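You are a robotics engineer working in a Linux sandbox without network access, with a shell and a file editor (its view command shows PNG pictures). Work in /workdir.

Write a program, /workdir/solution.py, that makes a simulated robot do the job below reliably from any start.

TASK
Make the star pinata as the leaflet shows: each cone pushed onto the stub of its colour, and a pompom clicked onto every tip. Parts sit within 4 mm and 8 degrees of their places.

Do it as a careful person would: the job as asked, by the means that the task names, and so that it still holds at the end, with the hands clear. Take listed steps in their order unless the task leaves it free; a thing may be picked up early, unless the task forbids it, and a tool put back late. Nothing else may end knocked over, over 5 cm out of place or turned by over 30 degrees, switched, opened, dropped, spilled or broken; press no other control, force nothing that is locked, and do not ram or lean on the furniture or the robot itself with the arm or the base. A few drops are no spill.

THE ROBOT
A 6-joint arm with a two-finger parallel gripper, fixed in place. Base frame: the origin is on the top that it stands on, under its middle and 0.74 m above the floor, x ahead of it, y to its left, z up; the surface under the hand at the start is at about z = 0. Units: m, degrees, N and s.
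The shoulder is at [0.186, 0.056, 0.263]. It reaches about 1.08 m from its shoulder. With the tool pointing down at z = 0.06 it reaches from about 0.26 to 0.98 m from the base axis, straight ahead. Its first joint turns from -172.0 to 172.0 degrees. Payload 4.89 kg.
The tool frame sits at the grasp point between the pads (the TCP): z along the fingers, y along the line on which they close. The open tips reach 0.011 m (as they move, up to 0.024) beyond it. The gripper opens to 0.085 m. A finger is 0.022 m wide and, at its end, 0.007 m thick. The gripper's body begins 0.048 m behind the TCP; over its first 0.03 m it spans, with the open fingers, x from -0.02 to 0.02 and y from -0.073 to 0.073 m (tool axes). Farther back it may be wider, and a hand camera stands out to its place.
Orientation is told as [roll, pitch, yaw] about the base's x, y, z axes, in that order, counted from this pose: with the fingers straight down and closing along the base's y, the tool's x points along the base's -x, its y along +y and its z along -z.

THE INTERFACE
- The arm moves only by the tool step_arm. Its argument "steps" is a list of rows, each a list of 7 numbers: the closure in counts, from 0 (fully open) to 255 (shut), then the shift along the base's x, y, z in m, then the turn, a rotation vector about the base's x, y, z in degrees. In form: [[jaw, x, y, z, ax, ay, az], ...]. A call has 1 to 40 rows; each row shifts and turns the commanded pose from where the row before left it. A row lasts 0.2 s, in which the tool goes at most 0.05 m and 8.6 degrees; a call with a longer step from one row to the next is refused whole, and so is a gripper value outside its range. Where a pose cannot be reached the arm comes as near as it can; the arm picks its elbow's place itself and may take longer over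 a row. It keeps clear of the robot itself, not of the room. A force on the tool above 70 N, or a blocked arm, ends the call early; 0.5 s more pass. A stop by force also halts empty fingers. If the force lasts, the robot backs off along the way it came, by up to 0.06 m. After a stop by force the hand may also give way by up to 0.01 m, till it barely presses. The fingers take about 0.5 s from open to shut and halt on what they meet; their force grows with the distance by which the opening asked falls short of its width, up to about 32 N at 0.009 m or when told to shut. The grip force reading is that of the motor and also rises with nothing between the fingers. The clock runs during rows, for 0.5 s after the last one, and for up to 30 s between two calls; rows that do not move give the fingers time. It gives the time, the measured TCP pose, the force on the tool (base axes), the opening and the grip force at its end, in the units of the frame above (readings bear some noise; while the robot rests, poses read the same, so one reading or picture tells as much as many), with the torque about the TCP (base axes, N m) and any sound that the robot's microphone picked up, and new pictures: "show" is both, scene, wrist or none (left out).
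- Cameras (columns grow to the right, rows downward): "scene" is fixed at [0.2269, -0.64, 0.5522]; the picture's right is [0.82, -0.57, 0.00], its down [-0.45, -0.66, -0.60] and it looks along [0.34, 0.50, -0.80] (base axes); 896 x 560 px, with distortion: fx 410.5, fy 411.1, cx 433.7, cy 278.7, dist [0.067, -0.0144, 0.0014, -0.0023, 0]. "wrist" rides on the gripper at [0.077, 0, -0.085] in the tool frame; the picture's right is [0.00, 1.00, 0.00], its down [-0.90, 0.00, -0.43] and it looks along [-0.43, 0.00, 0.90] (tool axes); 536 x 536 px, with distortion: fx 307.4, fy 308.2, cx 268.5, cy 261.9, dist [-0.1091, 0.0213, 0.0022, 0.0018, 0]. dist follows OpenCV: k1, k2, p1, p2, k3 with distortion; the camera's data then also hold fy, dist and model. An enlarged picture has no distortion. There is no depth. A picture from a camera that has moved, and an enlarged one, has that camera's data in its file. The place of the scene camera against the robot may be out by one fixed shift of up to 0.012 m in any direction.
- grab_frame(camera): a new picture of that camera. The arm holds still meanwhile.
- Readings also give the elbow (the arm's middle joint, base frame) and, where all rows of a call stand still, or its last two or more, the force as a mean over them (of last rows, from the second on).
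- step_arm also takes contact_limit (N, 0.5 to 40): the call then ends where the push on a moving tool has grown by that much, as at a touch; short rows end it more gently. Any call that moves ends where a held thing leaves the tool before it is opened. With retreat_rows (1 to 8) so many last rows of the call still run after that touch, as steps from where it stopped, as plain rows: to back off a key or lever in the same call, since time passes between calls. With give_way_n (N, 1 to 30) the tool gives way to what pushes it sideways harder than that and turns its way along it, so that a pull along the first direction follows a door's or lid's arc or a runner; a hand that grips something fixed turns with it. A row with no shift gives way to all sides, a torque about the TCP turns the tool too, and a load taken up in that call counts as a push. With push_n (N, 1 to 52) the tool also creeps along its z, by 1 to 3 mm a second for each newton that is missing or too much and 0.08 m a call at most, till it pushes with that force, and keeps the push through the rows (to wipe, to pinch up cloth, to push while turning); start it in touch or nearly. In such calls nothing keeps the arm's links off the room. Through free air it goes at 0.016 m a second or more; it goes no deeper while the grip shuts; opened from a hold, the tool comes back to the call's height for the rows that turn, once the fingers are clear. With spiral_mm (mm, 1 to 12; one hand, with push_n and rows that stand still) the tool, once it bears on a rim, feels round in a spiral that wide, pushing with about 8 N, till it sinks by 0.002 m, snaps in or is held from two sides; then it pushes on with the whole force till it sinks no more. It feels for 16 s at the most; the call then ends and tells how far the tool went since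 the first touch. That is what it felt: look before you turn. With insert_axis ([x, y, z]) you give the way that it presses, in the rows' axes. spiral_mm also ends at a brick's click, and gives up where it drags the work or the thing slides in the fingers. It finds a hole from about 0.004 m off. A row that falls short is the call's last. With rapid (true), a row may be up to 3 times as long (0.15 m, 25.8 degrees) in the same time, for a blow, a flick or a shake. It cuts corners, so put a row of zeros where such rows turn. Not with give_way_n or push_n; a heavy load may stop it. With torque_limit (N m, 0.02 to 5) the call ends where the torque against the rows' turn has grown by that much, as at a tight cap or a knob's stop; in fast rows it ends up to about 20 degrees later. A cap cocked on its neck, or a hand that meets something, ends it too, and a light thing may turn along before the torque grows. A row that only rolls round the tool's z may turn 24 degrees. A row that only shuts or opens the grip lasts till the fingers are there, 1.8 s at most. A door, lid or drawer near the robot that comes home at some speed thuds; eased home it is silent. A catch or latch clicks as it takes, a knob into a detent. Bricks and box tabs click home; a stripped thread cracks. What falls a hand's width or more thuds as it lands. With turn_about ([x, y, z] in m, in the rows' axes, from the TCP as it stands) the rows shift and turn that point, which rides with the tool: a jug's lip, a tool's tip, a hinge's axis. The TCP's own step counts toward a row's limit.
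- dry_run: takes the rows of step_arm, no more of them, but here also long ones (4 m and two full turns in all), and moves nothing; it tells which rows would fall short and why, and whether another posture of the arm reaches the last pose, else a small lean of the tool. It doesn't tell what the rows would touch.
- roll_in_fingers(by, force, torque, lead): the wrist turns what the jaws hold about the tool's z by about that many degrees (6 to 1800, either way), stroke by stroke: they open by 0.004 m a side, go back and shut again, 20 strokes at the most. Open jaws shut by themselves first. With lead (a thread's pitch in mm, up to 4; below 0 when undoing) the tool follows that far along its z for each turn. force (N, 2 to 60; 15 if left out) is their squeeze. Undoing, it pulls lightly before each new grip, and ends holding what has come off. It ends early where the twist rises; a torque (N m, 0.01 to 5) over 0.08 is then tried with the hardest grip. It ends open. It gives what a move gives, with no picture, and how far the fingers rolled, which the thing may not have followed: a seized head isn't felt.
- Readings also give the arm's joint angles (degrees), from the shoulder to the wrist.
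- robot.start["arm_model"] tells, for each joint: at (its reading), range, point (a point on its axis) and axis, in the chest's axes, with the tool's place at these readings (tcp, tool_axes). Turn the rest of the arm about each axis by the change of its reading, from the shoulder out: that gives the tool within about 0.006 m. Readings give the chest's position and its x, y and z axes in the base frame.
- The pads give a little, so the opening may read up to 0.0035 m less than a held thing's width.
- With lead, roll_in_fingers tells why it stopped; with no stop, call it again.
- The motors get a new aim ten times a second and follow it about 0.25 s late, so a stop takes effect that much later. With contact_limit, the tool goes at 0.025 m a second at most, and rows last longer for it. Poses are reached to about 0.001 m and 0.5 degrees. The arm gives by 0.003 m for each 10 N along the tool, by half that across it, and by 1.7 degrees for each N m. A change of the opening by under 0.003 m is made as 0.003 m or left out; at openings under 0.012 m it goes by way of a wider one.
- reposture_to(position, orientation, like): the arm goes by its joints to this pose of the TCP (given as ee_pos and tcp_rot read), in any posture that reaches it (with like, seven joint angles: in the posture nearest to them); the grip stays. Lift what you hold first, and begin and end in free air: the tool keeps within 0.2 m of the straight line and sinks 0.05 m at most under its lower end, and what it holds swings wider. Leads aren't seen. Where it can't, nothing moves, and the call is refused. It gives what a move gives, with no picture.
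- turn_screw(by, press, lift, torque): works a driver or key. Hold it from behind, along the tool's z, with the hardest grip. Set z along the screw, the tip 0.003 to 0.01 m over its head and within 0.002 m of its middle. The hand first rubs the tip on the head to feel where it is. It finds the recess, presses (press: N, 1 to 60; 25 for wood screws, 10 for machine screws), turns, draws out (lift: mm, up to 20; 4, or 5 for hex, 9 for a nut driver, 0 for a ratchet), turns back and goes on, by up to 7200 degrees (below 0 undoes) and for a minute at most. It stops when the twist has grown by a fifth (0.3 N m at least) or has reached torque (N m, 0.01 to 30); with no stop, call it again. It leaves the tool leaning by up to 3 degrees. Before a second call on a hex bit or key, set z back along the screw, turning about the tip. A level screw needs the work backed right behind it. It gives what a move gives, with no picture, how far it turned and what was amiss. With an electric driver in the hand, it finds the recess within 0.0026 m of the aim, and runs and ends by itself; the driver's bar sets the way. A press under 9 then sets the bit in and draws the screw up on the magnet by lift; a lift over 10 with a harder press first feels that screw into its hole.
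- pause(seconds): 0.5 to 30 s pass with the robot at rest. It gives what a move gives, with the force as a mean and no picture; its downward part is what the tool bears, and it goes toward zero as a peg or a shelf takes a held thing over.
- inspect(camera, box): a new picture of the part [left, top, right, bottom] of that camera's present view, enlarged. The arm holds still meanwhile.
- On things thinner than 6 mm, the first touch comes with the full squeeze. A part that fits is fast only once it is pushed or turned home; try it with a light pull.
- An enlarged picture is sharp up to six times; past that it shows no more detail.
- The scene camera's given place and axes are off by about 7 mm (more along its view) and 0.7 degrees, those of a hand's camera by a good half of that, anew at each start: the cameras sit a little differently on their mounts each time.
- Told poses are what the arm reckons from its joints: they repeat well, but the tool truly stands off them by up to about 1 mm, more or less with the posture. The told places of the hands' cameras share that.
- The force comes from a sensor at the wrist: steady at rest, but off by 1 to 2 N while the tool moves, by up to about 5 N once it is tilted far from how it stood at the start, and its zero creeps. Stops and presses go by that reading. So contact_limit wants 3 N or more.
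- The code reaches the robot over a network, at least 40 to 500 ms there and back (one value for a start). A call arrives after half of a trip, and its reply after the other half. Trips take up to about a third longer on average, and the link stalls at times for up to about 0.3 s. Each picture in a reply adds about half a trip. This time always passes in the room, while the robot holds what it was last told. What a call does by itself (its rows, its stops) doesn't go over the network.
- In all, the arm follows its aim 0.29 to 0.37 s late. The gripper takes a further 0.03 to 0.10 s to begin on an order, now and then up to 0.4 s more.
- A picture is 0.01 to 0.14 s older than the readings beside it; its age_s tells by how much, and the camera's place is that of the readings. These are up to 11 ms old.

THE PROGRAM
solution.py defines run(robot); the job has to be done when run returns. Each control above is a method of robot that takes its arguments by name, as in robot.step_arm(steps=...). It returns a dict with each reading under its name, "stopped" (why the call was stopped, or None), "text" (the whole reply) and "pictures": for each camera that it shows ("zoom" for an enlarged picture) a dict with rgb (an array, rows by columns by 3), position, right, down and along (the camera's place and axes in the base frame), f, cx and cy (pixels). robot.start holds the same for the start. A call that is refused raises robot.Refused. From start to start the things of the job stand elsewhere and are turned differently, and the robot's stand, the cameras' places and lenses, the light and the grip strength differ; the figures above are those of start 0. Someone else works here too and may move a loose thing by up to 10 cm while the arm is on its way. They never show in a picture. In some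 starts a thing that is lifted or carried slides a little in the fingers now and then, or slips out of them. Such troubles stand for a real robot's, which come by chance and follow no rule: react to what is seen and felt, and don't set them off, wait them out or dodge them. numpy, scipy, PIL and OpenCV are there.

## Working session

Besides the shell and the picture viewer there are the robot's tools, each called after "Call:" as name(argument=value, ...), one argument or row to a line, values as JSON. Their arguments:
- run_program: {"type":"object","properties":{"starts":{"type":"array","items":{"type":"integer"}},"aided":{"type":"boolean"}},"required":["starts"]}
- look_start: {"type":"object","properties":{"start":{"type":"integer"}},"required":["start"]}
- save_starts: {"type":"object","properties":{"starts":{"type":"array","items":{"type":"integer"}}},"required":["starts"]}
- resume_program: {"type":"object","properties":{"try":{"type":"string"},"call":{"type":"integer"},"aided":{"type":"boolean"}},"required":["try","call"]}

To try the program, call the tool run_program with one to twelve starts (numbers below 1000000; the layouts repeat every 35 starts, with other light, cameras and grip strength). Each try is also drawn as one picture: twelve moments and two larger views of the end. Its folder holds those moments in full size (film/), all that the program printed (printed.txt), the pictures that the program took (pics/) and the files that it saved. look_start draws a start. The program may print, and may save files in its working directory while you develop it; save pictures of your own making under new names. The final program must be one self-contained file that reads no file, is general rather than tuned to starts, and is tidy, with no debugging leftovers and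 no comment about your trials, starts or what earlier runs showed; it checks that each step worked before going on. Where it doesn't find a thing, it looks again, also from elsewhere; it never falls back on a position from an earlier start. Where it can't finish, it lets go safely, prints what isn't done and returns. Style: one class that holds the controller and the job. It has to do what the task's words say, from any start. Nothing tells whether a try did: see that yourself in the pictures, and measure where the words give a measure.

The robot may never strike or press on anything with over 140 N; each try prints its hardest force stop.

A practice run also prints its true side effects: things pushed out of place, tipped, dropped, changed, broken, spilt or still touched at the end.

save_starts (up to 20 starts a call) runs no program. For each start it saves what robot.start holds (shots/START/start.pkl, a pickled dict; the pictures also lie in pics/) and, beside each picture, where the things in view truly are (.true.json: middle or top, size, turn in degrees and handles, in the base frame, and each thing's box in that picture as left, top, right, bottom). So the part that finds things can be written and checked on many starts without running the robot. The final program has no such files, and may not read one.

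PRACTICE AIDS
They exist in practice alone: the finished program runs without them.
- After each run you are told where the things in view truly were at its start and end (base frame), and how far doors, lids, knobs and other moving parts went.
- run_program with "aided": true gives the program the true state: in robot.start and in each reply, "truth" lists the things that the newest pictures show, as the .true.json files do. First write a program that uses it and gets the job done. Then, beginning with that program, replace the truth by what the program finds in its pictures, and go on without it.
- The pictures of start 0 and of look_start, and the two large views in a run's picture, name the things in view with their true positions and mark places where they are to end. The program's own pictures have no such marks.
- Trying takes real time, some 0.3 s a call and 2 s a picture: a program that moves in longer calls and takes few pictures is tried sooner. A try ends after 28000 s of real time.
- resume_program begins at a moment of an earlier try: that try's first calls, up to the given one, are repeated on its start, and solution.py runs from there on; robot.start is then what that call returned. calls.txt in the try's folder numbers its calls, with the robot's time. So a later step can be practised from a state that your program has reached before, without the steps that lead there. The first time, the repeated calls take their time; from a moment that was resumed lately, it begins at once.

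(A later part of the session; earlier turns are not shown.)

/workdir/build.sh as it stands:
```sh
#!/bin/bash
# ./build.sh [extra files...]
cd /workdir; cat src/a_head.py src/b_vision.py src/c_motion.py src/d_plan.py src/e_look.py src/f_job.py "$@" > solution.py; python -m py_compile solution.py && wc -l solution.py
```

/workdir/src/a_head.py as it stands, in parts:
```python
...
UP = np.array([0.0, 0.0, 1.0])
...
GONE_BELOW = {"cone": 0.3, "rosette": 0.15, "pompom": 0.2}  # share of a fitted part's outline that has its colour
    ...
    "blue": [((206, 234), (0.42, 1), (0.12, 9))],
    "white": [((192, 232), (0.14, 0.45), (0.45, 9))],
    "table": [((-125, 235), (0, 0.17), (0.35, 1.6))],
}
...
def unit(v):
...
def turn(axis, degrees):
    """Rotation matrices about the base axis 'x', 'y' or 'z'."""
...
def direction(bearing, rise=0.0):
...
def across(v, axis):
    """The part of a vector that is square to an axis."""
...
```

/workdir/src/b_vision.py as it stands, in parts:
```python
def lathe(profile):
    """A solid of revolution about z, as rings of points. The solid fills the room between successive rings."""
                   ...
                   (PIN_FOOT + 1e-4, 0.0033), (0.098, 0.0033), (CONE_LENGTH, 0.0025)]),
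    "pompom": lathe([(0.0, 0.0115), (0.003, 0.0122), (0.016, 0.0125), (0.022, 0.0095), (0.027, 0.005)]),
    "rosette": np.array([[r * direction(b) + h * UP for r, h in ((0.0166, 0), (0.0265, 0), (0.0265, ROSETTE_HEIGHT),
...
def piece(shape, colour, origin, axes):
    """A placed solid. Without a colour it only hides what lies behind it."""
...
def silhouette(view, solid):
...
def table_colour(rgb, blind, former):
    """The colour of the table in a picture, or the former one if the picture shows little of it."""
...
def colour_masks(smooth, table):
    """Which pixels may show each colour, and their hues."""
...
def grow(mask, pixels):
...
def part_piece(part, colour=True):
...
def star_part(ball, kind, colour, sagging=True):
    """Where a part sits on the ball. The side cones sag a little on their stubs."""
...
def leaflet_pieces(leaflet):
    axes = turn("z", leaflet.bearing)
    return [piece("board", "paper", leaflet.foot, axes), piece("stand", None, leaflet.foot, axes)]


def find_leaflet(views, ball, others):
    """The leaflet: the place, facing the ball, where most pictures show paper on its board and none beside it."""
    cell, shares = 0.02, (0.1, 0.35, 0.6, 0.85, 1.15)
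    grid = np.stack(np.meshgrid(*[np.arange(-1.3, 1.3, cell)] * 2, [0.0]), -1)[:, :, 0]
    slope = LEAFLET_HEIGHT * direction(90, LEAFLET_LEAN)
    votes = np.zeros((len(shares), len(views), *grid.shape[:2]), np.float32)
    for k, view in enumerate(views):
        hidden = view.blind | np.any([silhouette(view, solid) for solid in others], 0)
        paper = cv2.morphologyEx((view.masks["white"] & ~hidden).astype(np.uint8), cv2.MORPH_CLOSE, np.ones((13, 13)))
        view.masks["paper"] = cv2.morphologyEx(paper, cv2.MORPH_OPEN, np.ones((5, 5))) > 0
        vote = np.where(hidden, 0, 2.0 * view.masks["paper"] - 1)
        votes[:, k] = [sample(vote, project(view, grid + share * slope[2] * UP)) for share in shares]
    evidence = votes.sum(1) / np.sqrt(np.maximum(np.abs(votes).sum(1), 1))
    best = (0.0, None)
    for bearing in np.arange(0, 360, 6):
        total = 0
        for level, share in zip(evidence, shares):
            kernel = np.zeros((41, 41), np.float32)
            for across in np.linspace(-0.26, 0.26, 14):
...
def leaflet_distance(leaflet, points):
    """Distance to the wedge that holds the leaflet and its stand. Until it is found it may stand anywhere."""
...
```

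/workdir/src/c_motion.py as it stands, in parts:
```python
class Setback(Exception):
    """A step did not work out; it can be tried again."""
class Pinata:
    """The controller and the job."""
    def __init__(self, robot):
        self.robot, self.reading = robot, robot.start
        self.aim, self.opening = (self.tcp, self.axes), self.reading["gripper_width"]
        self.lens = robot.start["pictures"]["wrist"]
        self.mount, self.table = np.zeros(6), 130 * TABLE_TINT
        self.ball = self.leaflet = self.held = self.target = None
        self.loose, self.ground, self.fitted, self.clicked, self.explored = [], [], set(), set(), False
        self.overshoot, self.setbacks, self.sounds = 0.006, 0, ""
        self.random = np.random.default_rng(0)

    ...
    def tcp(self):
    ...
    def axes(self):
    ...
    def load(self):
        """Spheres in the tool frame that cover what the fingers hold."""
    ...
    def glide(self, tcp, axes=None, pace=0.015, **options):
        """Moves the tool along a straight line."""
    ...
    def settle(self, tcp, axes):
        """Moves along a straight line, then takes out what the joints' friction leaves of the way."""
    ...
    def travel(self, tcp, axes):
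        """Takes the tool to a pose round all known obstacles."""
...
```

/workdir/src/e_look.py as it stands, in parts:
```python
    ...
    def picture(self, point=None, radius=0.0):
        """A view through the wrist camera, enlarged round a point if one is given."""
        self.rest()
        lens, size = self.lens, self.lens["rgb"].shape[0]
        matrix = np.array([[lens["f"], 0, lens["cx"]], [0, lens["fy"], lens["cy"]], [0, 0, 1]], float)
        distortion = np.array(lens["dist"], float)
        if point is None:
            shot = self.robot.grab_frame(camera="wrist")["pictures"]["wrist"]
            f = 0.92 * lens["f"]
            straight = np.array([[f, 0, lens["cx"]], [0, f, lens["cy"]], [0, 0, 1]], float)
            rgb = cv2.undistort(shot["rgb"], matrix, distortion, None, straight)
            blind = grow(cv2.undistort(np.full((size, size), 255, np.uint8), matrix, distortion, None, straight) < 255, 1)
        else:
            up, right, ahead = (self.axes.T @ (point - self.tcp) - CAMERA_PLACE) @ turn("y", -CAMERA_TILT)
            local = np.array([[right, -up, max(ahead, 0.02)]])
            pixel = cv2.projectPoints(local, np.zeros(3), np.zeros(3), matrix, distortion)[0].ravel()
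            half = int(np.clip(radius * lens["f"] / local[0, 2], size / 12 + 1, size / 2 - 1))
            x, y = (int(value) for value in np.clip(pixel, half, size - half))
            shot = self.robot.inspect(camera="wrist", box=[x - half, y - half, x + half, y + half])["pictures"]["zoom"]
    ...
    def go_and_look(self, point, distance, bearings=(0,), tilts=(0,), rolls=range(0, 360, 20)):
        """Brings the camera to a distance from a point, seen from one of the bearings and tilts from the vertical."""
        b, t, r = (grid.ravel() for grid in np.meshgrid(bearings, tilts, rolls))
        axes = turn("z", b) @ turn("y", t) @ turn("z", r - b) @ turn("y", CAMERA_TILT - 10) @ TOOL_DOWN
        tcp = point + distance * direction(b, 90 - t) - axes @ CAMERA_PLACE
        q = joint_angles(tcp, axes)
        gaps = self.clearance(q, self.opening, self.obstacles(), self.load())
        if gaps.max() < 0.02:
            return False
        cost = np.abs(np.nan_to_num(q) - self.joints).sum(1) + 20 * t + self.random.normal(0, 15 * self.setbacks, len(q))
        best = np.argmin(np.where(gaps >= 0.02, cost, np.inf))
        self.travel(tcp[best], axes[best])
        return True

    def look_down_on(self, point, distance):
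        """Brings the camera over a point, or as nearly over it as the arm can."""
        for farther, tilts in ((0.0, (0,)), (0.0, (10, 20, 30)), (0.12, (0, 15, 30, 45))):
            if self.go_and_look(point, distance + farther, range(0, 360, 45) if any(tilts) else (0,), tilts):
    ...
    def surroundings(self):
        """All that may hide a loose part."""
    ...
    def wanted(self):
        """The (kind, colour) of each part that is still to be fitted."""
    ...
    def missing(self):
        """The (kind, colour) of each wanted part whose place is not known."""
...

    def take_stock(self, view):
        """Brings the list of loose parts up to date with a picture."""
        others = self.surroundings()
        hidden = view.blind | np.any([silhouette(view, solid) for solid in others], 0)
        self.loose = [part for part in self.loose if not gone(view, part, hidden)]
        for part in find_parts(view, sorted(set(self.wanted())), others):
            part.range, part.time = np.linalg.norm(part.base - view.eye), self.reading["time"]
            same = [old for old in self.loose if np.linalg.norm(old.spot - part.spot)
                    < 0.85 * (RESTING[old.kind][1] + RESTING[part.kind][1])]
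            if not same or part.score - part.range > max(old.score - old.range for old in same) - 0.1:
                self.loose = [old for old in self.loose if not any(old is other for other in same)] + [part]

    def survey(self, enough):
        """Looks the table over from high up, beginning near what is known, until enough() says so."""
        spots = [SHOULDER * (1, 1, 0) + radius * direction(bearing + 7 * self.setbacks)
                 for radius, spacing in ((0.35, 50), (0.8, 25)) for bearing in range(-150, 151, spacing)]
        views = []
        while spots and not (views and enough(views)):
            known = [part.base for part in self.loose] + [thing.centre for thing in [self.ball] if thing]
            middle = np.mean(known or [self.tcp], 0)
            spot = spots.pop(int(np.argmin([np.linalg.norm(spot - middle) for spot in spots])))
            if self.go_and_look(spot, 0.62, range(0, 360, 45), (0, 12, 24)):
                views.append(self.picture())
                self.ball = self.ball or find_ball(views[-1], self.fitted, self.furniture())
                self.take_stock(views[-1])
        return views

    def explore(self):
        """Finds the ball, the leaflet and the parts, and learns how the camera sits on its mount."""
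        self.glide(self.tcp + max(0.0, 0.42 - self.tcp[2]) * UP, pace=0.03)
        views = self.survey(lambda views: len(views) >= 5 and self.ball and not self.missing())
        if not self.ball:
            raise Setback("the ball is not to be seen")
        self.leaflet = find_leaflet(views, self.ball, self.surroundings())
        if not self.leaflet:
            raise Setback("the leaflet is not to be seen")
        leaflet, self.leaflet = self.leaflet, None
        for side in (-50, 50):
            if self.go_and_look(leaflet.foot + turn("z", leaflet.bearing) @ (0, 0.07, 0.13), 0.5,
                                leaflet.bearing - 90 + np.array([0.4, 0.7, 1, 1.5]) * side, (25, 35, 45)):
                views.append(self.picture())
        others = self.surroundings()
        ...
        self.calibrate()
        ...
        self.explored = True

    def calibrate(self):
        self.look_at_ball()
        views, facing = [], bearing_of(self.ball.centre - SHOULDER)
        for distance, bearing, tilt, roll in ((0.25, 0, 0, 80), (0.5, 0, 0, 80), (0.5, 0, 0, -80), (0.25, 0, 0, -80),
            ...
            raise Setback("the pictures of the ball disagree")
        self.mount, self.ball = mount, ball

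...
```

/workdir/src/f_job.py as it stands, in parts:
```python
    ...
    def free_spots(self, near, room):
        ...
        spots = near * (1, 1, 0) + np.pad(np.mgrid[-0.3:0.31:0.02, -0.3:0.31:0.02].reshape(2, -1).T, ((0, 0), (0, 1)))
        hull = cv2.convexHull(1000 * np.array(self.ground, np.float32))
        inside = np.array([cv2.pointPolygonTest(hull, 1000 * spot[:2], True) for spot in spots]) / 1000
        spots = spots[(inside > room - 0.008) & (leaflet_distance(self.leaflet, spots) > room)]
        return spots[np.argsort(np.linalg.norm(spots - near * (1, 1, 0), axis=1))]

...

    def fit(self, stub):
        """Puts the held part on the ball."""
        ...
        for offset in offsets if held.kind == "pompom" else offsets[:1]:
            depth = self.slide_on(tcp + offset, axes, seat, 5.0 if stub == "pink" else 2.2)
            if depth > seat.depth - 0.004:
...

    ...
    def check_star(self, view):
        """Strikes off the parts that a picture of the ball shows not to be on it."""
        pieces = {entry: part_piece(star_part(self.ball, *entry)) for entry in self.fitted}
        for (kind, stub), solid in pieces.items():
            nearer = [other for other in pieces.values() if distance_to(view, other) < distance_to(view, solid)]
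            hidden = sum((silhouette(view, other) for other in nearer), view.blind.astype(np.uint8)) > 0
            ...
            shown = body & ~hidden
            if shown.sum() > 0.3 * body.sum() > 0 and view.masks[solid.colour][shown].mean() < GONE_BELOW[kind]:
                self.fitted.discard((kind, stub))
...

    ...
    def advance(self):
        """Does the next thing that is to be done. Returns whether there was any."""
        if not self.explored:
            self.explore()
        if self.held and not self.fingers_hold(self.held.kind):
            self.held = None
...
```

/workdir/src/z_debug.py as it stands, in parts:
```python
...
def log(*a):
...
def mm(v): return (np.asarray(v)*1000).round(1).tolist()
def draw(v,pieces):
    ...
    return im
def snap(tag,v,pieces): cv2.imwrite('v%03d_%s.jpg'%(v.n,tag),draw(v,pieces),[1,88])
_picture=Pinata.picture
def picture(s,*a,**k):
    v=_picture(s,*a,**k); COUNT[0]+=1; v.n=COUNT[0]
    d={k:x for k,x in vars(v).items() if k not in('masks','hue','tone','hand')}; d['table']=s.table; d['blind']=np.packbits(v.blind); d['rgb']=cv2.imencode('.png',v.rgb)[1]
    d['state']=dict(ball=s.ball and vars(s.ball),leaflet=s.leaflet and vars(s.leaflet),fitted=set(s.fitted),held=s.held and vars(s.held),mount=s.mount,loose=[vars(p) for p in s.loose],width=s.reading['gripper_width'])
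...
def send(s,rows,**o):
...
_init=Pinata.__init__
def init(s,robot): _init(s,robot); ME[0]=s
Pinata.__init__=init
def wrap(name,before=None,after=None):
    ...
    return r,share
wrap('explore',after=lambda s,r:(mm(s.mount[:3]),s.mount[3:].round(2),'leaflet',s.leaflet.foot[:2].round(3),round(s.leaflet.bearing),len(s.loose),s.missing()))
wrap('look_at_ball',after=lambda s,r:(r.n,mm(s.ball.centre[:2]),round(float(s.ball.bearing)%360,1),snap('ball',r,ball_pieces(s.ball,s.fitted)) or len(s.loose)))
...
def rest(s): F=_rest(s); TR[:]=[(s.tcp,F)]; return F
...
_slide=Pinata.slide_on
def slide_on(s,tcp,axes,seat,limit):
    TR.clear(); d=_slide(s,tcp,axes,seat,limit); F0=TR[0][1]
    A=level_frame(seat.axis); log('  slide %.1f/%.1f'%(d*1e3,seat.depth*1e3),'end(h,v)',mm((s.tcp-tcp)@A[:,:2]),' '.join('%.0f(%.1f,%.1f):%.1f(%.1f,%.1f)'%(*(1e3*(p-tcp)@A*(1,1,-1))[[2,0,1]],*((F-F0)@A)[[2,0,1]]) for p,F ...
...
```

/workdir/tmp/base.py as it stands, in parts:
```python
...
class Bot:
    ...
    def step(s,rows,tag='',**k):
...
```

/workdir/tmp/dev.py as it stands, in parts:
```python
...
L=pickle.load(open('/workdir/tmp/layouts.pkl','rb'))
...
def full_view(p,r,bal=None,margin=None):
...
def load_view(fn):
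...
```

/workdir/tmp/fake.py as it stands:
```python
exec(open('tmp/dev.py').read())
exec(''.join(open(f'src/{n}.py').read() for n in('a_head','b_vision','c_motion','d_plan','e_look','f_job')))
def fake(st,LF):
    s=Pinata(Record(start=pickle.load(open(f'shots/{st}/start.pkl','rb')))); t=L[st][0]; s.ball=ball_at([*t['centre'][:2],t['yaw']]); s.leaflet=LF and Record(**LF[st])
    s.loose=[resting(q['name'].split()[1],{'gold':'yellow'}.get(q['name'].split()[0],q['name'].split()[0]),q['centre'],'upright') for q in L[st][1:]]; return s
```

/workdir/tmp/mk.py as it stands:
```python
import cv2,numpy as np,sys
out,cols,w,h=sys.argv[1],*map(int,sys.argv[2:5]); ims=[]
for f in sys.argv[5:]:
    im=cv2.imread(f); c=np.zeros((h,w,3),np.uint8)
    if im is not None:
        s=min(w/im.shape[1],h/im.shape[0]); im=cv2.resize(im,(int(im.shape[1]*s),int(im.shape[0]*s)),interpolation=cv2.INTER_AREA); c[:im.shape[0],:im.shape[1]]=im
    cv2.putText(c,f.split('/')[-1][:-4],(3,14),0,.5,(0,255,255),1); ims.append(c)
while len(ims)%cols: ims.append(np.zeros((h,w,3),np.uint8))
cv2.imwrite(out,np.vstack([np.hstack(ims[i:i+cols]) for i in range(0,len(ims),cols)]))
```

View /workdir/tmp/a.png

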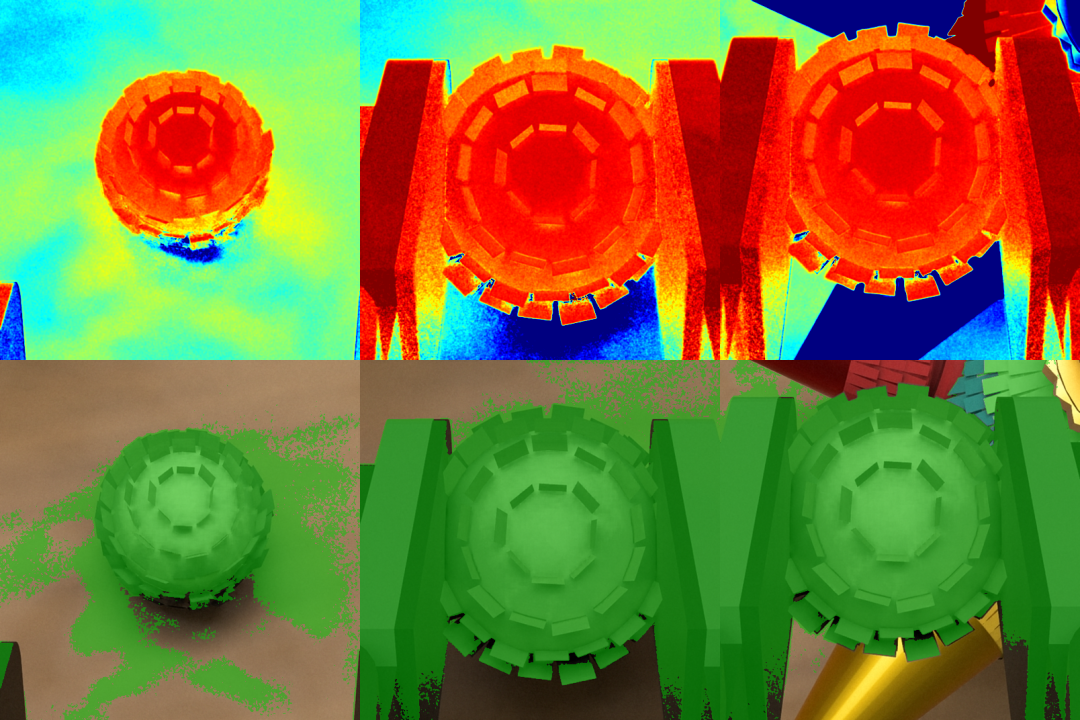

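```bash
cd /workdir && cat tmp/t_find.py | head -30; python - <<'E'
import os; os.chdir('/workdir')
exec(open('tmp/fake.py').read())
for st in (17,30,8,15):
  P=[];T=[]
  for f in sorted(glob.glob(f'runs/016_start{st}/*.pkl')):
    p,r,truth=pickle.load(open(f,'rb'))[:3] if isinstance(pickle.load(open(f,'rb')),(tuple,list)) else [pickle.load(open(f,'rb'))[k] for k in('p','r','truth')]
    if 'dist' not in p: continue
    v=full_view(p,r); sm=cv2.GaussianBlur(v.rgb.astype('f4'),(0,0),.7)/v.table; lr=np.log(sm[...,2]/(sm[...,0]+1e-6)+1e-6)
    for t in L[st]:
        if 'pompom' in t['name']:
            s=piece('pompom','white',np.array(t['centre'])*[1,1,0],np.eye(3)); m=silhouette(v,s)>0
            if m.sum()>80 and not (m&v.blind).any():
                P.append(np.percentile(lr[m],[25,50,75])); T.append(np.percentile(lr[grow(m,12)&~grow(m,5)],[50,90]))
  print(st,len(P),np.percentile(P,[10,50,90],axis=0).round(2).tolist(),'table',np.percentile(T,[10,50,90],axis=0).round(2).tolist(),v.table.round())
E
```

```text
exec(open('tmp/dev.py').read()); exec(open('src/a_head.py').read()); exec(open('src/b_vision.py').read())
K=[('cone',c) for c in(*STUB_BEARING,'pink')]+[('rosette','yellow'),('pompom','white')]
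for st in(22,17,30,8,15):
  bal=balance(st); seen={}
  for fn in sorted(glob.glob(f'runs/016_start{st}/[so]*.pkl')):
    p,r,_=pickle.load(open(fn,'rb')); t0=time.time(); v=full_view(p,r,bal); B=[s for s in truth_pieces(L[st][:1])]
    for s in B: s.colour=None
    F=find_parts(v,K,B); out=[]
    for f in F:
        T=[(np.linalg.norm(f.spot-t['centre'][:2]),i) for i,t in enumerate(L[st]) if f.kind in t['name'] and (f.kind!='cone' or f.colour in t['name'])]; e,i=min(T)
        if e>0.015 or f.posture!='upright': out.append(f'FALSE {f.kind} {f.colour} {f.posture} {f.spot.round(2)} {f.score:.2f} e{e:.3f}')
        else: seen.setdefault(i,[]).append(int(f.score*100))
    hid=v.blind|grow(sum(silhouette(v,s) for s in B)>0,3)
    miss=[t['name'] for i,t in enumerate(L[st]) if i and not sample(grow(hid,8),project(v,np.array(t['centre'])),1) and 35<project(v,np.array(t['centre'])).min() and project(v,np.array(t['centre'])).max()<501 and not any(np.linalg.norm(f.spot-t['centre'][:2])<.015 for f in F)]
    if out or miss: print(st,fn[-11:-4],'%.1fs'%(time.time()-t0),out,miss)
  print(st,' '.join(L[st][i]['name'][:3]+':%d/%d'%(min(seen.get(i,[0])),len(seen.get(i,[]))) for i in range(1,16)))
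17 36 [[0.16, 0.32, 0.4], [0.26, 0.38, 0.42], [0.32, 0.41, 0.45]] table [[-0.05, -0.02], [-0.01, 0.02], [0.05, 0.07]] [112.  91.  67.]
30 30 [[0.08, 0.25, 0.38], [0.15, 0.33, 0.41], [0.21, 0.37, 0.43]] table [[-0.06, -0.02], [0.02, 0.06], [0.09, 0.43]] [207. 151. 108.]
8 29 [[-0.0, 0.18, 0.34], [0.08, 0.28, 0.36], [0.16, 0.34, 0.4]] table [[-0.11, -0.07], [-0.02, -0.0], [0.06, 0.1]] [142. 120.  96.]
15 29 [[0.09, 0.29, 0.41], [0.21, 0.39, 0.45], [0.29, 0.43, 0.47]] table [[-0.05, -0.02], [0.02, 0.04], [0.05, 0.1]] [123.  97.  72.]
```

```bash
cd /workdir && ls runs/01[2-5]_start28/*.png | tr '\n' ' '; python tmp/mk.py tmp/a.png 3 360 360 runs/009_start28/pabove.png runs/009_start28/pheld.png runs/009_start28/poff.png runs/010_start28/green_before.png runs/010_start28/green_after.png runs/010_start28/up0.png
```

```text
runs/012_start28/film.png runs/013_start28/end.png runs/013_start28/film.png runs/014_start28/film.png runs/015_start28/film.png 
```

View /workdir/tmp/a.png

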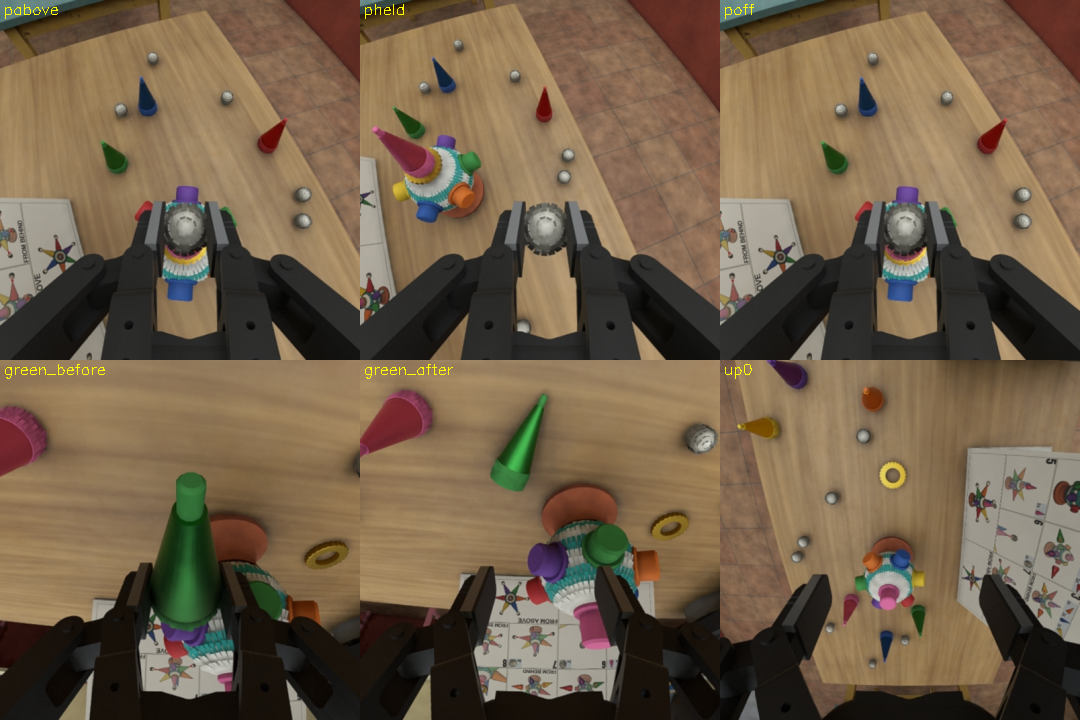

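```bash
cd /workdir && df -h . | tail -1; du -sh runs/022_start21; grep -n " 89[0-9]\.[0-9] s\| 90[0-9]\.[0-9] s" runs/022_start21/calls.txt | tr '\n' ';'; sed -n 1,14p runs/022_start21/log.txt | cut -c1-200; cat src/x_exp.py | head -20
```

```text
/dev/vda        252G  2.3G   79G   3% /
193M	runs/022_start21
613:613 891.4 s step_arm;614:614 893.0 s step_arm;615:615 894.7 s step_arm;616:616 897.3 s step_arm;617:617 898.4 s pause;618:618 898.4 s grab_frame;619:619 899.7 s pause;620:620 899.8 s inspect;621:621 902.6 s step_arm;622:622 903.7 s pause;623:623 903.8 s grab_frame;624:624 908.5 s step_arm;625:625 909.6 s pause;626:626 909.7 s inspect;[1] survey [('cone', 'purple'), ('cone', 'green'), ('cone', 'red')]
[39] look_at_ball -> (9, [438.5, -382.0], 339.2, 15)
[69] SETBACK the pictures of the ball disagree ['advance:1442', 'g:1543', 'explore:1129', 'calibrate:1148']
[71] survey []
[99] SETBACK the leaflet is not to be seen ['make:1484', 'advance:1442', 'g:1543', 'explore:1121']
[101] survey []
[150] look_at_ball -> (31, [428.8, -336.8], 338.1, 17)
[182] explore -> ([-2.2, 0.6, -3.4], array([0.4 , 0.14, 0.38]), 'leaflet', array([ 0.622, -0.001]), 2, 17, [])
[188] look_at_ball -> (40, [426.8, -333.7], 337.9, 17)
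[188] move_ball 
[210] move_ball -> (True, [546.8, -353.7], 338)
[214] look_at_ball -> (43, [545.8, -354.4], 337.9, 15)
[219] pick ('cone', 'red', 'upright', [778.2, -323.6], 52)
[224]   refit 45 [1.4, 1.9] share 0.90
import pickle
class Pinata:
    def __init__(self, robot):
        self.robot=robot; self.reading=robot.start; self.aim=(self.tcp,self.axes); self.opening=self.reading['gripper_width']
        self.parts={}; self.ball=None; self.leaflet=None; self.held=None; self.sounds=''; self.random=np.random.default_rng(0)
    def trace(self,*a): print('[%.0f]'%self.reading['time'],*[str(x).replace('\n',' | ')[:600] for x in a])
    def truth(self,show=()):
        T={}
        for c in('scene','wrist'):
            for t in self.robot.grab_frame(camera=c)['truth']: T[(t['name'],tuple(t['centre']))]=t
        for t in T.values():
            if any(s in t['name'] for s in show) and (t['centre'][2]>0.06 or t['tilt']): print('    ',t['name'],t['centre'],t['yaw'],t['tilt'],t['foot_top_z'])
        return list(T.values())
    def shot(self,name,X=None,half=0.1,cam='wrist'):
        r=self.robot.grab_frame(camera=cam); p=r['pictures'][cam]
        if X is not None:
            d=np.asarray(X)-p['position']; z=d@p['along']; u=np.array([p['cx']+p['f']*(d@p['right'])/z,p['cy']+p['f']*(d@p['down'])/z]); h=half*p['f']/z
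            r=self.robot.inspect(camera=cam,box=[int(max(0,u[0]-h)),int(max(0,u[1]-h)),int(u[0]+h),int(u[1]+h)]); p=r['pictures']['zoom']
        cv2.imwrite(name+'.png',p['rgb'][:,:,::-1]); pickle.dump((p,{k:v for k,v in self.reading.items() if k!='pictures'},r.get('truth')),open(name+'.pkl','wb'))
    def fine(self,p,R):
```

```bash
cd /workdir && python - <<'E'
def sub(fn,a,b):
    s=open(fn).read(); assert s.count(a)==1,(fn,a,s.count(a)); open(fn,'w').write(s.replace(a,b))
sub('src/a_head.py','''    "white": [((192, 232), (0.14, 0.45), (0.45, 9))],
''','''    "white": [((192, 232), (0.16, 0.5), (0.15, 9))],
    "paper": [((192, 232), (0.14, 0.45), (0.45, 9))],
''')
sub('src/b_vision.py','piece("board", "paper", leaflet.foot, axes)','piece("board", "board", leaflet.foot, axes)')
sub('src/b_vision.py','''(view.masks["white"] & ~hidden).astype(np.uint8), cv2.MORPH_CLOSE, np.ones((13, 13)))
        view.masks["paper"] = cv2''','''(view.masks["paper"] & ~hidden).astype(np.uint8), cv2.MORPH_CLOSE, np.ones((13, 13)))
        view.masks["board"] = cv2''')
sub('src/b_vision.py','2.0 * view.masks["paper"] - 1','2.0 * view.masks["board"] - 1')
sub('src/b_vision.py','''lathe([(0.0, 0.0115), (0.003, 0.0122), (0.016, 0.0125), (0.022, 0.0095), (0.027, 0.005)])''','''lathe([(0.0, 0.0115), (0.003, 0.0128), (0.016, 0.013), (0.022, 0.01), (0.027, 0.005)])''')
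sub('src/e_look.py','''        if point is None:
            self.table = table_colour(rgb, view.blind, self.table)
        smooth = cv2.GaussianBlur(rgb.astype(np.float32), (0, 0), 0.7)
        view.masks, view.hue = colour_masks(smooth, self.table)
''','''        view.table = table_colour(rgb, view.blind, self.table)
        if point is None:
            self.table = view.table
        smooth = cv2.GaussianBlur(rgb.astype(np.float32), (0, 0), 0.7)
        view.masks, view.hue = colour_masks(smooth, view.table)
''')
sub('src/e_look.py','''        best = np.argmin(np.where(gaps >= 0.02, cost, np.inf))
        self.travel(tcp[best], axes[best])
        return True
''','''        best = np.argmin(np.where(gaps >= 0.02, cost, np.inf))
        try:
            self.travel(tcp[best], axes[best])
        except Setback:
            return False
        return True
''')
sub('src/e_look.py','''                self.loose = [old for old in self.loose if not any(old is other for other in same)] + [part]
''','''                self.loose = [old for old in self.loose if not any(old is other for other in same)] + [part]
        ranked = sorted(self.loose, key=lambda part: part.range - part.score - part.time / 100)
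        left, self.loose = Counter(self.wanted()), []
        for part in ranked:
            left[part.kind, part.colour] -= 1
            self.loose += [part] if left[part.kind, part.colour] >= (-1 if part.kind == "pompom" else 0) else []
''')
s=open('src/e_look.py').read()
a=s.index('    def explore(self):'); b=s.index('    def calibrate(self):')
s=s[:a]+'''    def find_room(self):
        """Finds the ball, the leaflet and the parts."""
        def all_found(views):
            return (len(views) >= 5 and self.ball and not self.missing()
                    and find_leaflet(views, self.ball, self.surroundings()))

        self.glide(self.tcp + max(0.0, 0.42 - self.tcp[2]) * UP, pace=0.03)
        views = self.survey(all_found)
        leaflet = self.ball and find_leaflet(views, self.ball, self.surroundings())
        if not leaflet:
            raise Setback("the ball or the leaflet is not to be seen")
        for side in (-50, 50):
            if self.go_and_look(leaflet.foot + turn("z", leaflet.bearing) @ (0, 0.07, 0.13), 0.5,
                                leaflet.bearing - 90 + np.array([0.4, 0.7, 1, 1.5]) * side, (25, 35, 45)):
                views.append(self.picture())
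        self.leaflet = find_leaflet(views[-2:], self.ball, self.surroundings()) or leaflet
        corners = self.leaflet.foot + [(-0.2, 0, 0), (0.2, 0, 0), (0, 0.15, 0)] @ turn("z", self.leaflet.bearing).T
        self.ground = [point[:2] for point in (*corners, *(self.ball.centre + 0.053 * direction(range(0, 360, 30))))]
        self.ground += [part.spot + step[:2] for part in self.loose for step in 0.02 * direction(range(0, 360, 90))]

'''+s[b:]
s=s.replace('''    def calibrate(self):
''','''    def calibrate(self):
        """Learns from pictures of the ball how the camera sits on its mount."""
''').replace("self.mount, self.ball = mount, ball","self.mount, self.ball, self.calibrated = mount, ball, True")
open('src/e_look.py','w').write(s)
sub('src/c_motion.py','self.clicked, self.explored =','self.clicked, self.calibrated =')
sub('src/f_job.py','''        if not self.explored:
            self.explore()
''','''        if not self.leaflet:
            self.find_room()
        if not self.calibrated:
            self.calibrate()
''')
sub('src/f_job.py','''            if shown.sum() > 0.3 * body.sum() > 0 and view.masks[solid.colour][shown].mean() < GONE_BELOW[kind]:''','''            if ((kind, stub) not in covered and shown.sum() > 0.3 * body.sum() > 0
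                    and view.masks[solid.colour][shown].mean() < GONE_BELOW[kind]):''')
sub('src/f_job.py','''        pieces = {entry: part_piece(star_part(self.ball, *entry)) for entry in self.fitted}
''','''        pieces = {entry: part_piece(star_part(self.ball, *entry)) for entry in self.fitted}
        covered = {("rosette", "pink"), ("cone", "pink")} if ("cone", "pink") in self.fitted else set()
''')
# debug layer
sub('src/z_debug.py','''wrap('explore',after=lambda s,r:(mm(s.mount[:3]),s.mount[3:].round(2),'leaflet',s.leaflet.foot[:2].round(3),round(s.leaflet.bearing),len(s.loose),s.missing()))''',
'''wrap('find_room',after=lambda s,r:('leaflet',s.leaflet.foot[:2].round(3),round(s.leaflet.bearing),len(s.loose),s.missing()))
wrap('calibrate',after=lambda s,r:(mm(s.mount[:3]),s.mount[3:].round(2)))''')
sub('src/z_debug.py',"; d['table']=s.table; d['blind']=np.packbits(v.blind); d['rgb']=cv2.imencode('.png',v.rgb)[1]","; d['blind']=np.packbits(v.blind); d['rgb']=cv2.imencode('.jpg',v.rgb,[1,97,cv2.IMWRITE_JPEG_SAMPLING_FACTOR,cv2.IMWRITE_JPEG_SAMPLING_FACTOR_444])[1]; d['truth']=s.robot.truth")
sub('src/z_debug.py','''def init(s,robot): _init(s,robot); ME[0]=s
''','''class Proxy:
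    def __init__(p,r): p.r=r; p.n=0; p.truth=None; p.start=r.start; p.Refused=r.Refused
    def __getattr__(p,k):
        def f(**a):
            r=getattr(p.r,k)(**a); p.n+=1; p.truth=r.get('truth'); return r
        return f
def init(s,robot):
    import os
    res=robot.start['time']>0 and pickle.load(open('/workdir/tmp/resume.pkl','rb'))
    if res: robot.start['pictures']={'wrist':res['lens']}; robot.start={**res['reading'],**robot.start}
    _init(s,Proxy(robot)); ME[0]=s
    if res: s.robot.n=res.pop('n'); COUNT[0]=res.pop('count'); vars(s).update(res)
_advance=Pinata.advance
def advance(s):
    d={k:v for k,v in vars(s).items() if k!='robot'}; d['n']=s.robot.n; d['count']=COUNT[0]; d['reading']={k:v for k,v in s.reading.items() if k!='pictures'}
    pickle.dump(d,open('s%04d.pkl'%s.robot.n,'wb')); log('---- call',s.robot.n,'fitted',len(s.fitted),'clicked',len(s.clicked)); return _advance(s)
Pinata.advance=advance
''')
sub('src/z_debug.py',"cv2.imwrite('v%03d_%s.jpg'%(v.n,tag),draw(v,pieces),[1,88])","cv2.imwrite('v%03d_%s.jpg'%(v.n,tag),draw(v,pieces),[1,80])")
E
cat > tmp/t_find2.py <<'E'
exec(open('tmp/t_find.py').read())
E
python tmp/t_find.py 2>&1 | cut -c1-260
```

```text
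22 survey1 0.2s ['FALSE cone red lying [0.88 0.84] 0.61 e0.629'] []
22 survey2 0.2s ['FALSE cone red lying [0.87 0.48] 0.91 e0.477'] []
22 survey3 0.2s ['FALSE cone red lying [0.87 0.49] 0.91 e0.478'] []
22 red:74/1 yel:90/1 blu:75/7 ora:92/1 gre:76/7 pur:85/7 pin:75/6 gol:87/1 whi:76/1 whi:82/7 whi:87/7 whi:81/6 whi:74/6 whi:92/6 whi:79/6
17 red:61/6 yel:91/4 blu:69/1 ora:76/4 gre:76/1 pur:75/2 pin:80/4 gol:65/3 whi:87/6 whi:86/6 whi:95/3 whi:77/3 whi:82/5 whi:75/4 whi:73/6
30 survey0 0.5s [] ['white pompom']
30 survey1 0.3s ['FALSE cone blue lying [0.2  0.22] 0.64 e1.022'] ['gold rosette']
30 survey4 0.4s ['FALSE cone pink lying [ 0.62 -0.36] 0.80 e0.016'] []
30 red:78/5 yel:89/2 blu:72/2 ora:83/4 gre:68/4 pur:77/4 pin:77/4 gol:75/3 whi:69/5 whi:70/3 whi:70/5 whi:91/1 whi:75/5 whi:79/5 whi:81/1
8 survey1 0.3s ['FALSE cone red lying [-0.12 -0.29] 0.85 e1.173'] ['white pompom']
8 survey2 0.3s ['FALSE cone blue lying [0.22 0.23] 0.60 e0.619'] []
8 red:81/2 yel:84/4 blu:63/4 ora:82/5 gre:74/4 pur:82/5 pin:82/3 gol:79/5 whi:60/3 whi:66/4 whi:61/4 whi:75/6 whi:89/3 whi:63/5 whi:92/1
15 survey0 0.2s ['FALSE pompom white upright [0.06 0.12] 0.83 e0.255'] []
15 survey4 0.5s ['FALSE cone blue lying [0.49 0.05] 0.70 e0.011'] []
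15 survey5 0.4s ['FALSE cone blue lying [ 0.04 -0.23] 0.61 e0.524'] []
15 red:78/2 yel:94/2 blu:65/2 ora:81/2 gre:75/4 pur:85/2 pin:81/5 gol:66/2 whi:85/2 whi:73/5 whi:77/5 whi:83/4 whi:84/2 whi:78/5 whi:80/4
```

```bash
cd /workdir && cat > tmp/ed.py <<'E'
def sub(fn,a,b):
    fn='/workdir/src/'+fn+'.py'; s=open(fn).read(); assert s.count(a)==1,(fn,a,s.count(a)); open(fn,'w').write(s.replace(a,b))
def between(fn,a,b,new):
    fn='/workdir/src/'+fn+'.py'; s=open(fn).read(); assert s.count(a)==1,(fn,a,s.count(a)); i=s.index(a); j=s.index(b,i+len(a)) if b else len(s); open(fn,'w').write(s[:i]+new+s[j:])
E
python - <<'E'
exec(open('/workdir/tmp/ed.py').read())
between('e_look','        ranked = sorted(','\n    def survey','')
sub('e_look','''            part.range, part.time = np''','''            if part.posture != "upright" and self.inland([part.spot])[0] < -0.1:
                continue
            part.range, part.time = np''')
sub('e_look','''    def take_stock(self, view):''','''    def inland(self, spots):
        """How far spots lie within the part of the table that things have been seen to stand on."""
        if not self.ground:
            return np.full(len(spots), -np.inf)
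        hull = cv2.convexHull(1000 * np.array(self.ground, np.float32))
        return np.array([cv2.pointPolygonTest(hull, 1000 * spot[:2], True) for spot in spots]) / 1000

    def take_stock(self, view):''')
between('f_job','        hull = cv2.convexHull(1000','        return spots[np.argsort','''        spots = spots[(self.inland(spots) > room - 0.008) & (leaflet_distance(self.leaflet, spots) > room)]
''')
between('f_job','    def slide_on(','    def fit(self','''    def slide_on(self, tcp, axes, seat, limit, patience):
        """Pushes the held part on from the pose in which it meets its seat, and gives way to the side where it rubs.

        It eases off when the push passes the limit (N), as often as its patience lasts. Returns how deep it went."""
        self.settle(tcp + 0.003 * seat.axis, axes)
        zero, line, depth, push = self.rest(), tcp, -0.003, 0.0
        while depth < seat.depth + 0.002 and patience > 0 and "snap" not in self.sounds:
            stride = -0.0004 if push > limit else 0.001 if depth < 0.004 or push > 1 else 0.0018
            shift = 0.6 * across(line - self.tcp, seat.axis) - stride * seat.axis
            if not self.send([np.append(shift, np.zeros(3))] + 3 * [np.zeros(6)]):
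                break
            force = np.array(self.reading["wrist_force"]) - zero
            depth, push, rub = (tcp - self.tcp) @ seat.axis, force @ seat.axis, across(force, seat.axis)
            line = line + unit(rub) * np.clip(0.0004 * (np.linalg.norm(rub) - 0.5), 0.0, 0.0007)
            if push > limit:
                patience = 0 if depth > seat.depth - 0.002 else patience - 1
        return depth

''')
sub('f_job','5.0 if stub == "pink" else 2.2)','4.0 if stub == "pink" else 2.2,\n                                  2 if held.kind == "pompom" else 5)')
sub('z_debug','def slide_on(s,tcp,axes,seat,limit):','def slide_on(s,tcp,axes,seat,limit,pat):')
sub('z_debug','_slide(s,tcp,axes,seat,limit)','_slide(s,tcp,axes,seat,limit,pat)')
E
python - <<'E'
import os; os.chdir('/workdir')
exec(open('tmp/fake.py').read())
v=load_view('runs/022_start21/v112.pkl'); st=v.s
d=pickle.load(open('shots/21/start.pkl','rb'))
ground=[np.array(t['centre'][:2])+s[:2] for t in L[21] for s in 0.02*direction(range(0,360,90))]
corners=st.leaflet.foot+[(-0.2,0,0),(0.2,0,0),(0,0.15,0)]@turn('z',st.leaflet.bearing).T; ground+=[c[:2] for c in corners]
print(st.held,st.fitted,d.keys())
res=dict(n=616,count=110,reading={k:x for k,x in d.items() if k!='pictures'},lens=d['pictures']['wrist'],mount=st.mount,table=v.table,ball=st.ball,leaflet=st.leaflet,loose=st.loose,ground=ground,fitted=st.fitted,calibrated=True,opening=0.058)
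pickle.dump(res,open('tmp/resume.pkl','wb'))
E
python - <<'E'
exec(open('/workdir/tmp/ed.py').read())
sub('z_debug',"vars(s).update(res)","res.pop('reading'); res.pop('aim',0); vars(s).update(res)")
E
./build.sh src/z_debug.py
```

```text
None {('cone', 'blue'), ('cone', 'red'), ('cone', 'pink'), ('cone', 'orange'), ('cone', 'yellow'), ('cone', 'purple'), ('cone', 'green'), ('rosette', 'pink')} dict_keys(['stopped', 'text', 'time', 'ee_pos', 'tcp_rot', 'wrist_force', 'wrist_torque', 'gripper_width', 'grip_force', 'joint angles', 'elbow', 'chest position', 'chest axes', 'pictures', 'arm_model'])
1615 solution.py
```

Call:
resume_program(
  try="022_start21",
  call=616,
  aided=true,
)

```text
start 21: the program ran to its end; ended at 2516 s after 1156 calls; force stops 0; side effects: none; picture: runs/023_start21/film.png
truly, at the start (base frame, m): pinata ball middle [0.441, -0.381, 0.092], turned -21.0 degrees; red cone middle [0.778, -0.323, 0.05], turned -110.0 degrees; yellow cone middle [0.33, -0.077, 0.05], turned 149.0 degrees; blue cone middle [0.668, -0.397, 0.05], turned 4.0 degrees; orange cone middle [0.352, -0.204, 0.05], turned -135.0 degrees; green cone middle [0.536, -0.126, 0.05], turned -64.0 degrees; purple cone middle [0.54, -0.228, 0.05], turned -107.0 degrees; pink cone middle [0.668, -0.251, 0.05], turned -105.0 degrees; gold rosette middle [0.428, -0.08, 0.005], turned -102.0 degrees; white pompom middle [0.192, -0.27, 0.013], turned -114.0 degrees; white pompom middle [0.416, -0.239, 0.013], turned -171.0 degrees; white pompom middle [0.658, -0.335, 0.013], turned 168.0 degrees; white pompom middle [0.883, -0.174, 0.013], turned -119.0 degrees; white pompom middle [0.805, -0.42, 0.013], turned 57.0 degrees; white pompom middle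 [0.641, -0.188, 0.013], turned 79.0 degrees; white pompom middle [0.945, -0.074, 0.013], turned -18.0 degrees
truly, at the end (base frame, m): pinata ball middle [0.548, -0.354, 0.092], turned -23.0 degrees; red cone middle [0.646, -0.394, 0.117], turned 52.0 degrees; yellow cone middle [0.632, -0.29, 0.117], turned 37.0 degrees; blue cone middle [0.534, -0.249, 0.117], turned -112.0 degrees; orange cone middle [0.451, -0.312, 0.117], turned 21.0 degrees; green cone middle [0.465, -0.418, 0.117], turned -49.0 degrees; purple cone middle [0.561, -0.458, 0.117], turned -61.0 degrees; pink cone middle [0.548, -0.353, 0.213], turned -125.0 degrees; gold rosette middle [0.548, -0.353, 0.159], turned -122.0 degrees; white pompom middle [0.673, -0.259, 0.123], turned 132.0 degrees; white pompom middle [0.404, -0.291, 0.123], turned 48.0 degrees; white pompom middle [0.548, -0.353, 0.264], turned 156.0 degrees; white pompom middle [0.527, -0.198, 0.124], turned 27.0 degrees; white pompom middle [0.693, -0.412, 0.123], turned -117.0 degrees; white pompom middle [0.566, -0.509, 0.124], turned -171.0 degrees; white pompom middle [0.424, -0.45, 0.123], turned 127.0 degrees
fitted 15 clicked 7 setbacks 13 pics 263 cpu 29
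```

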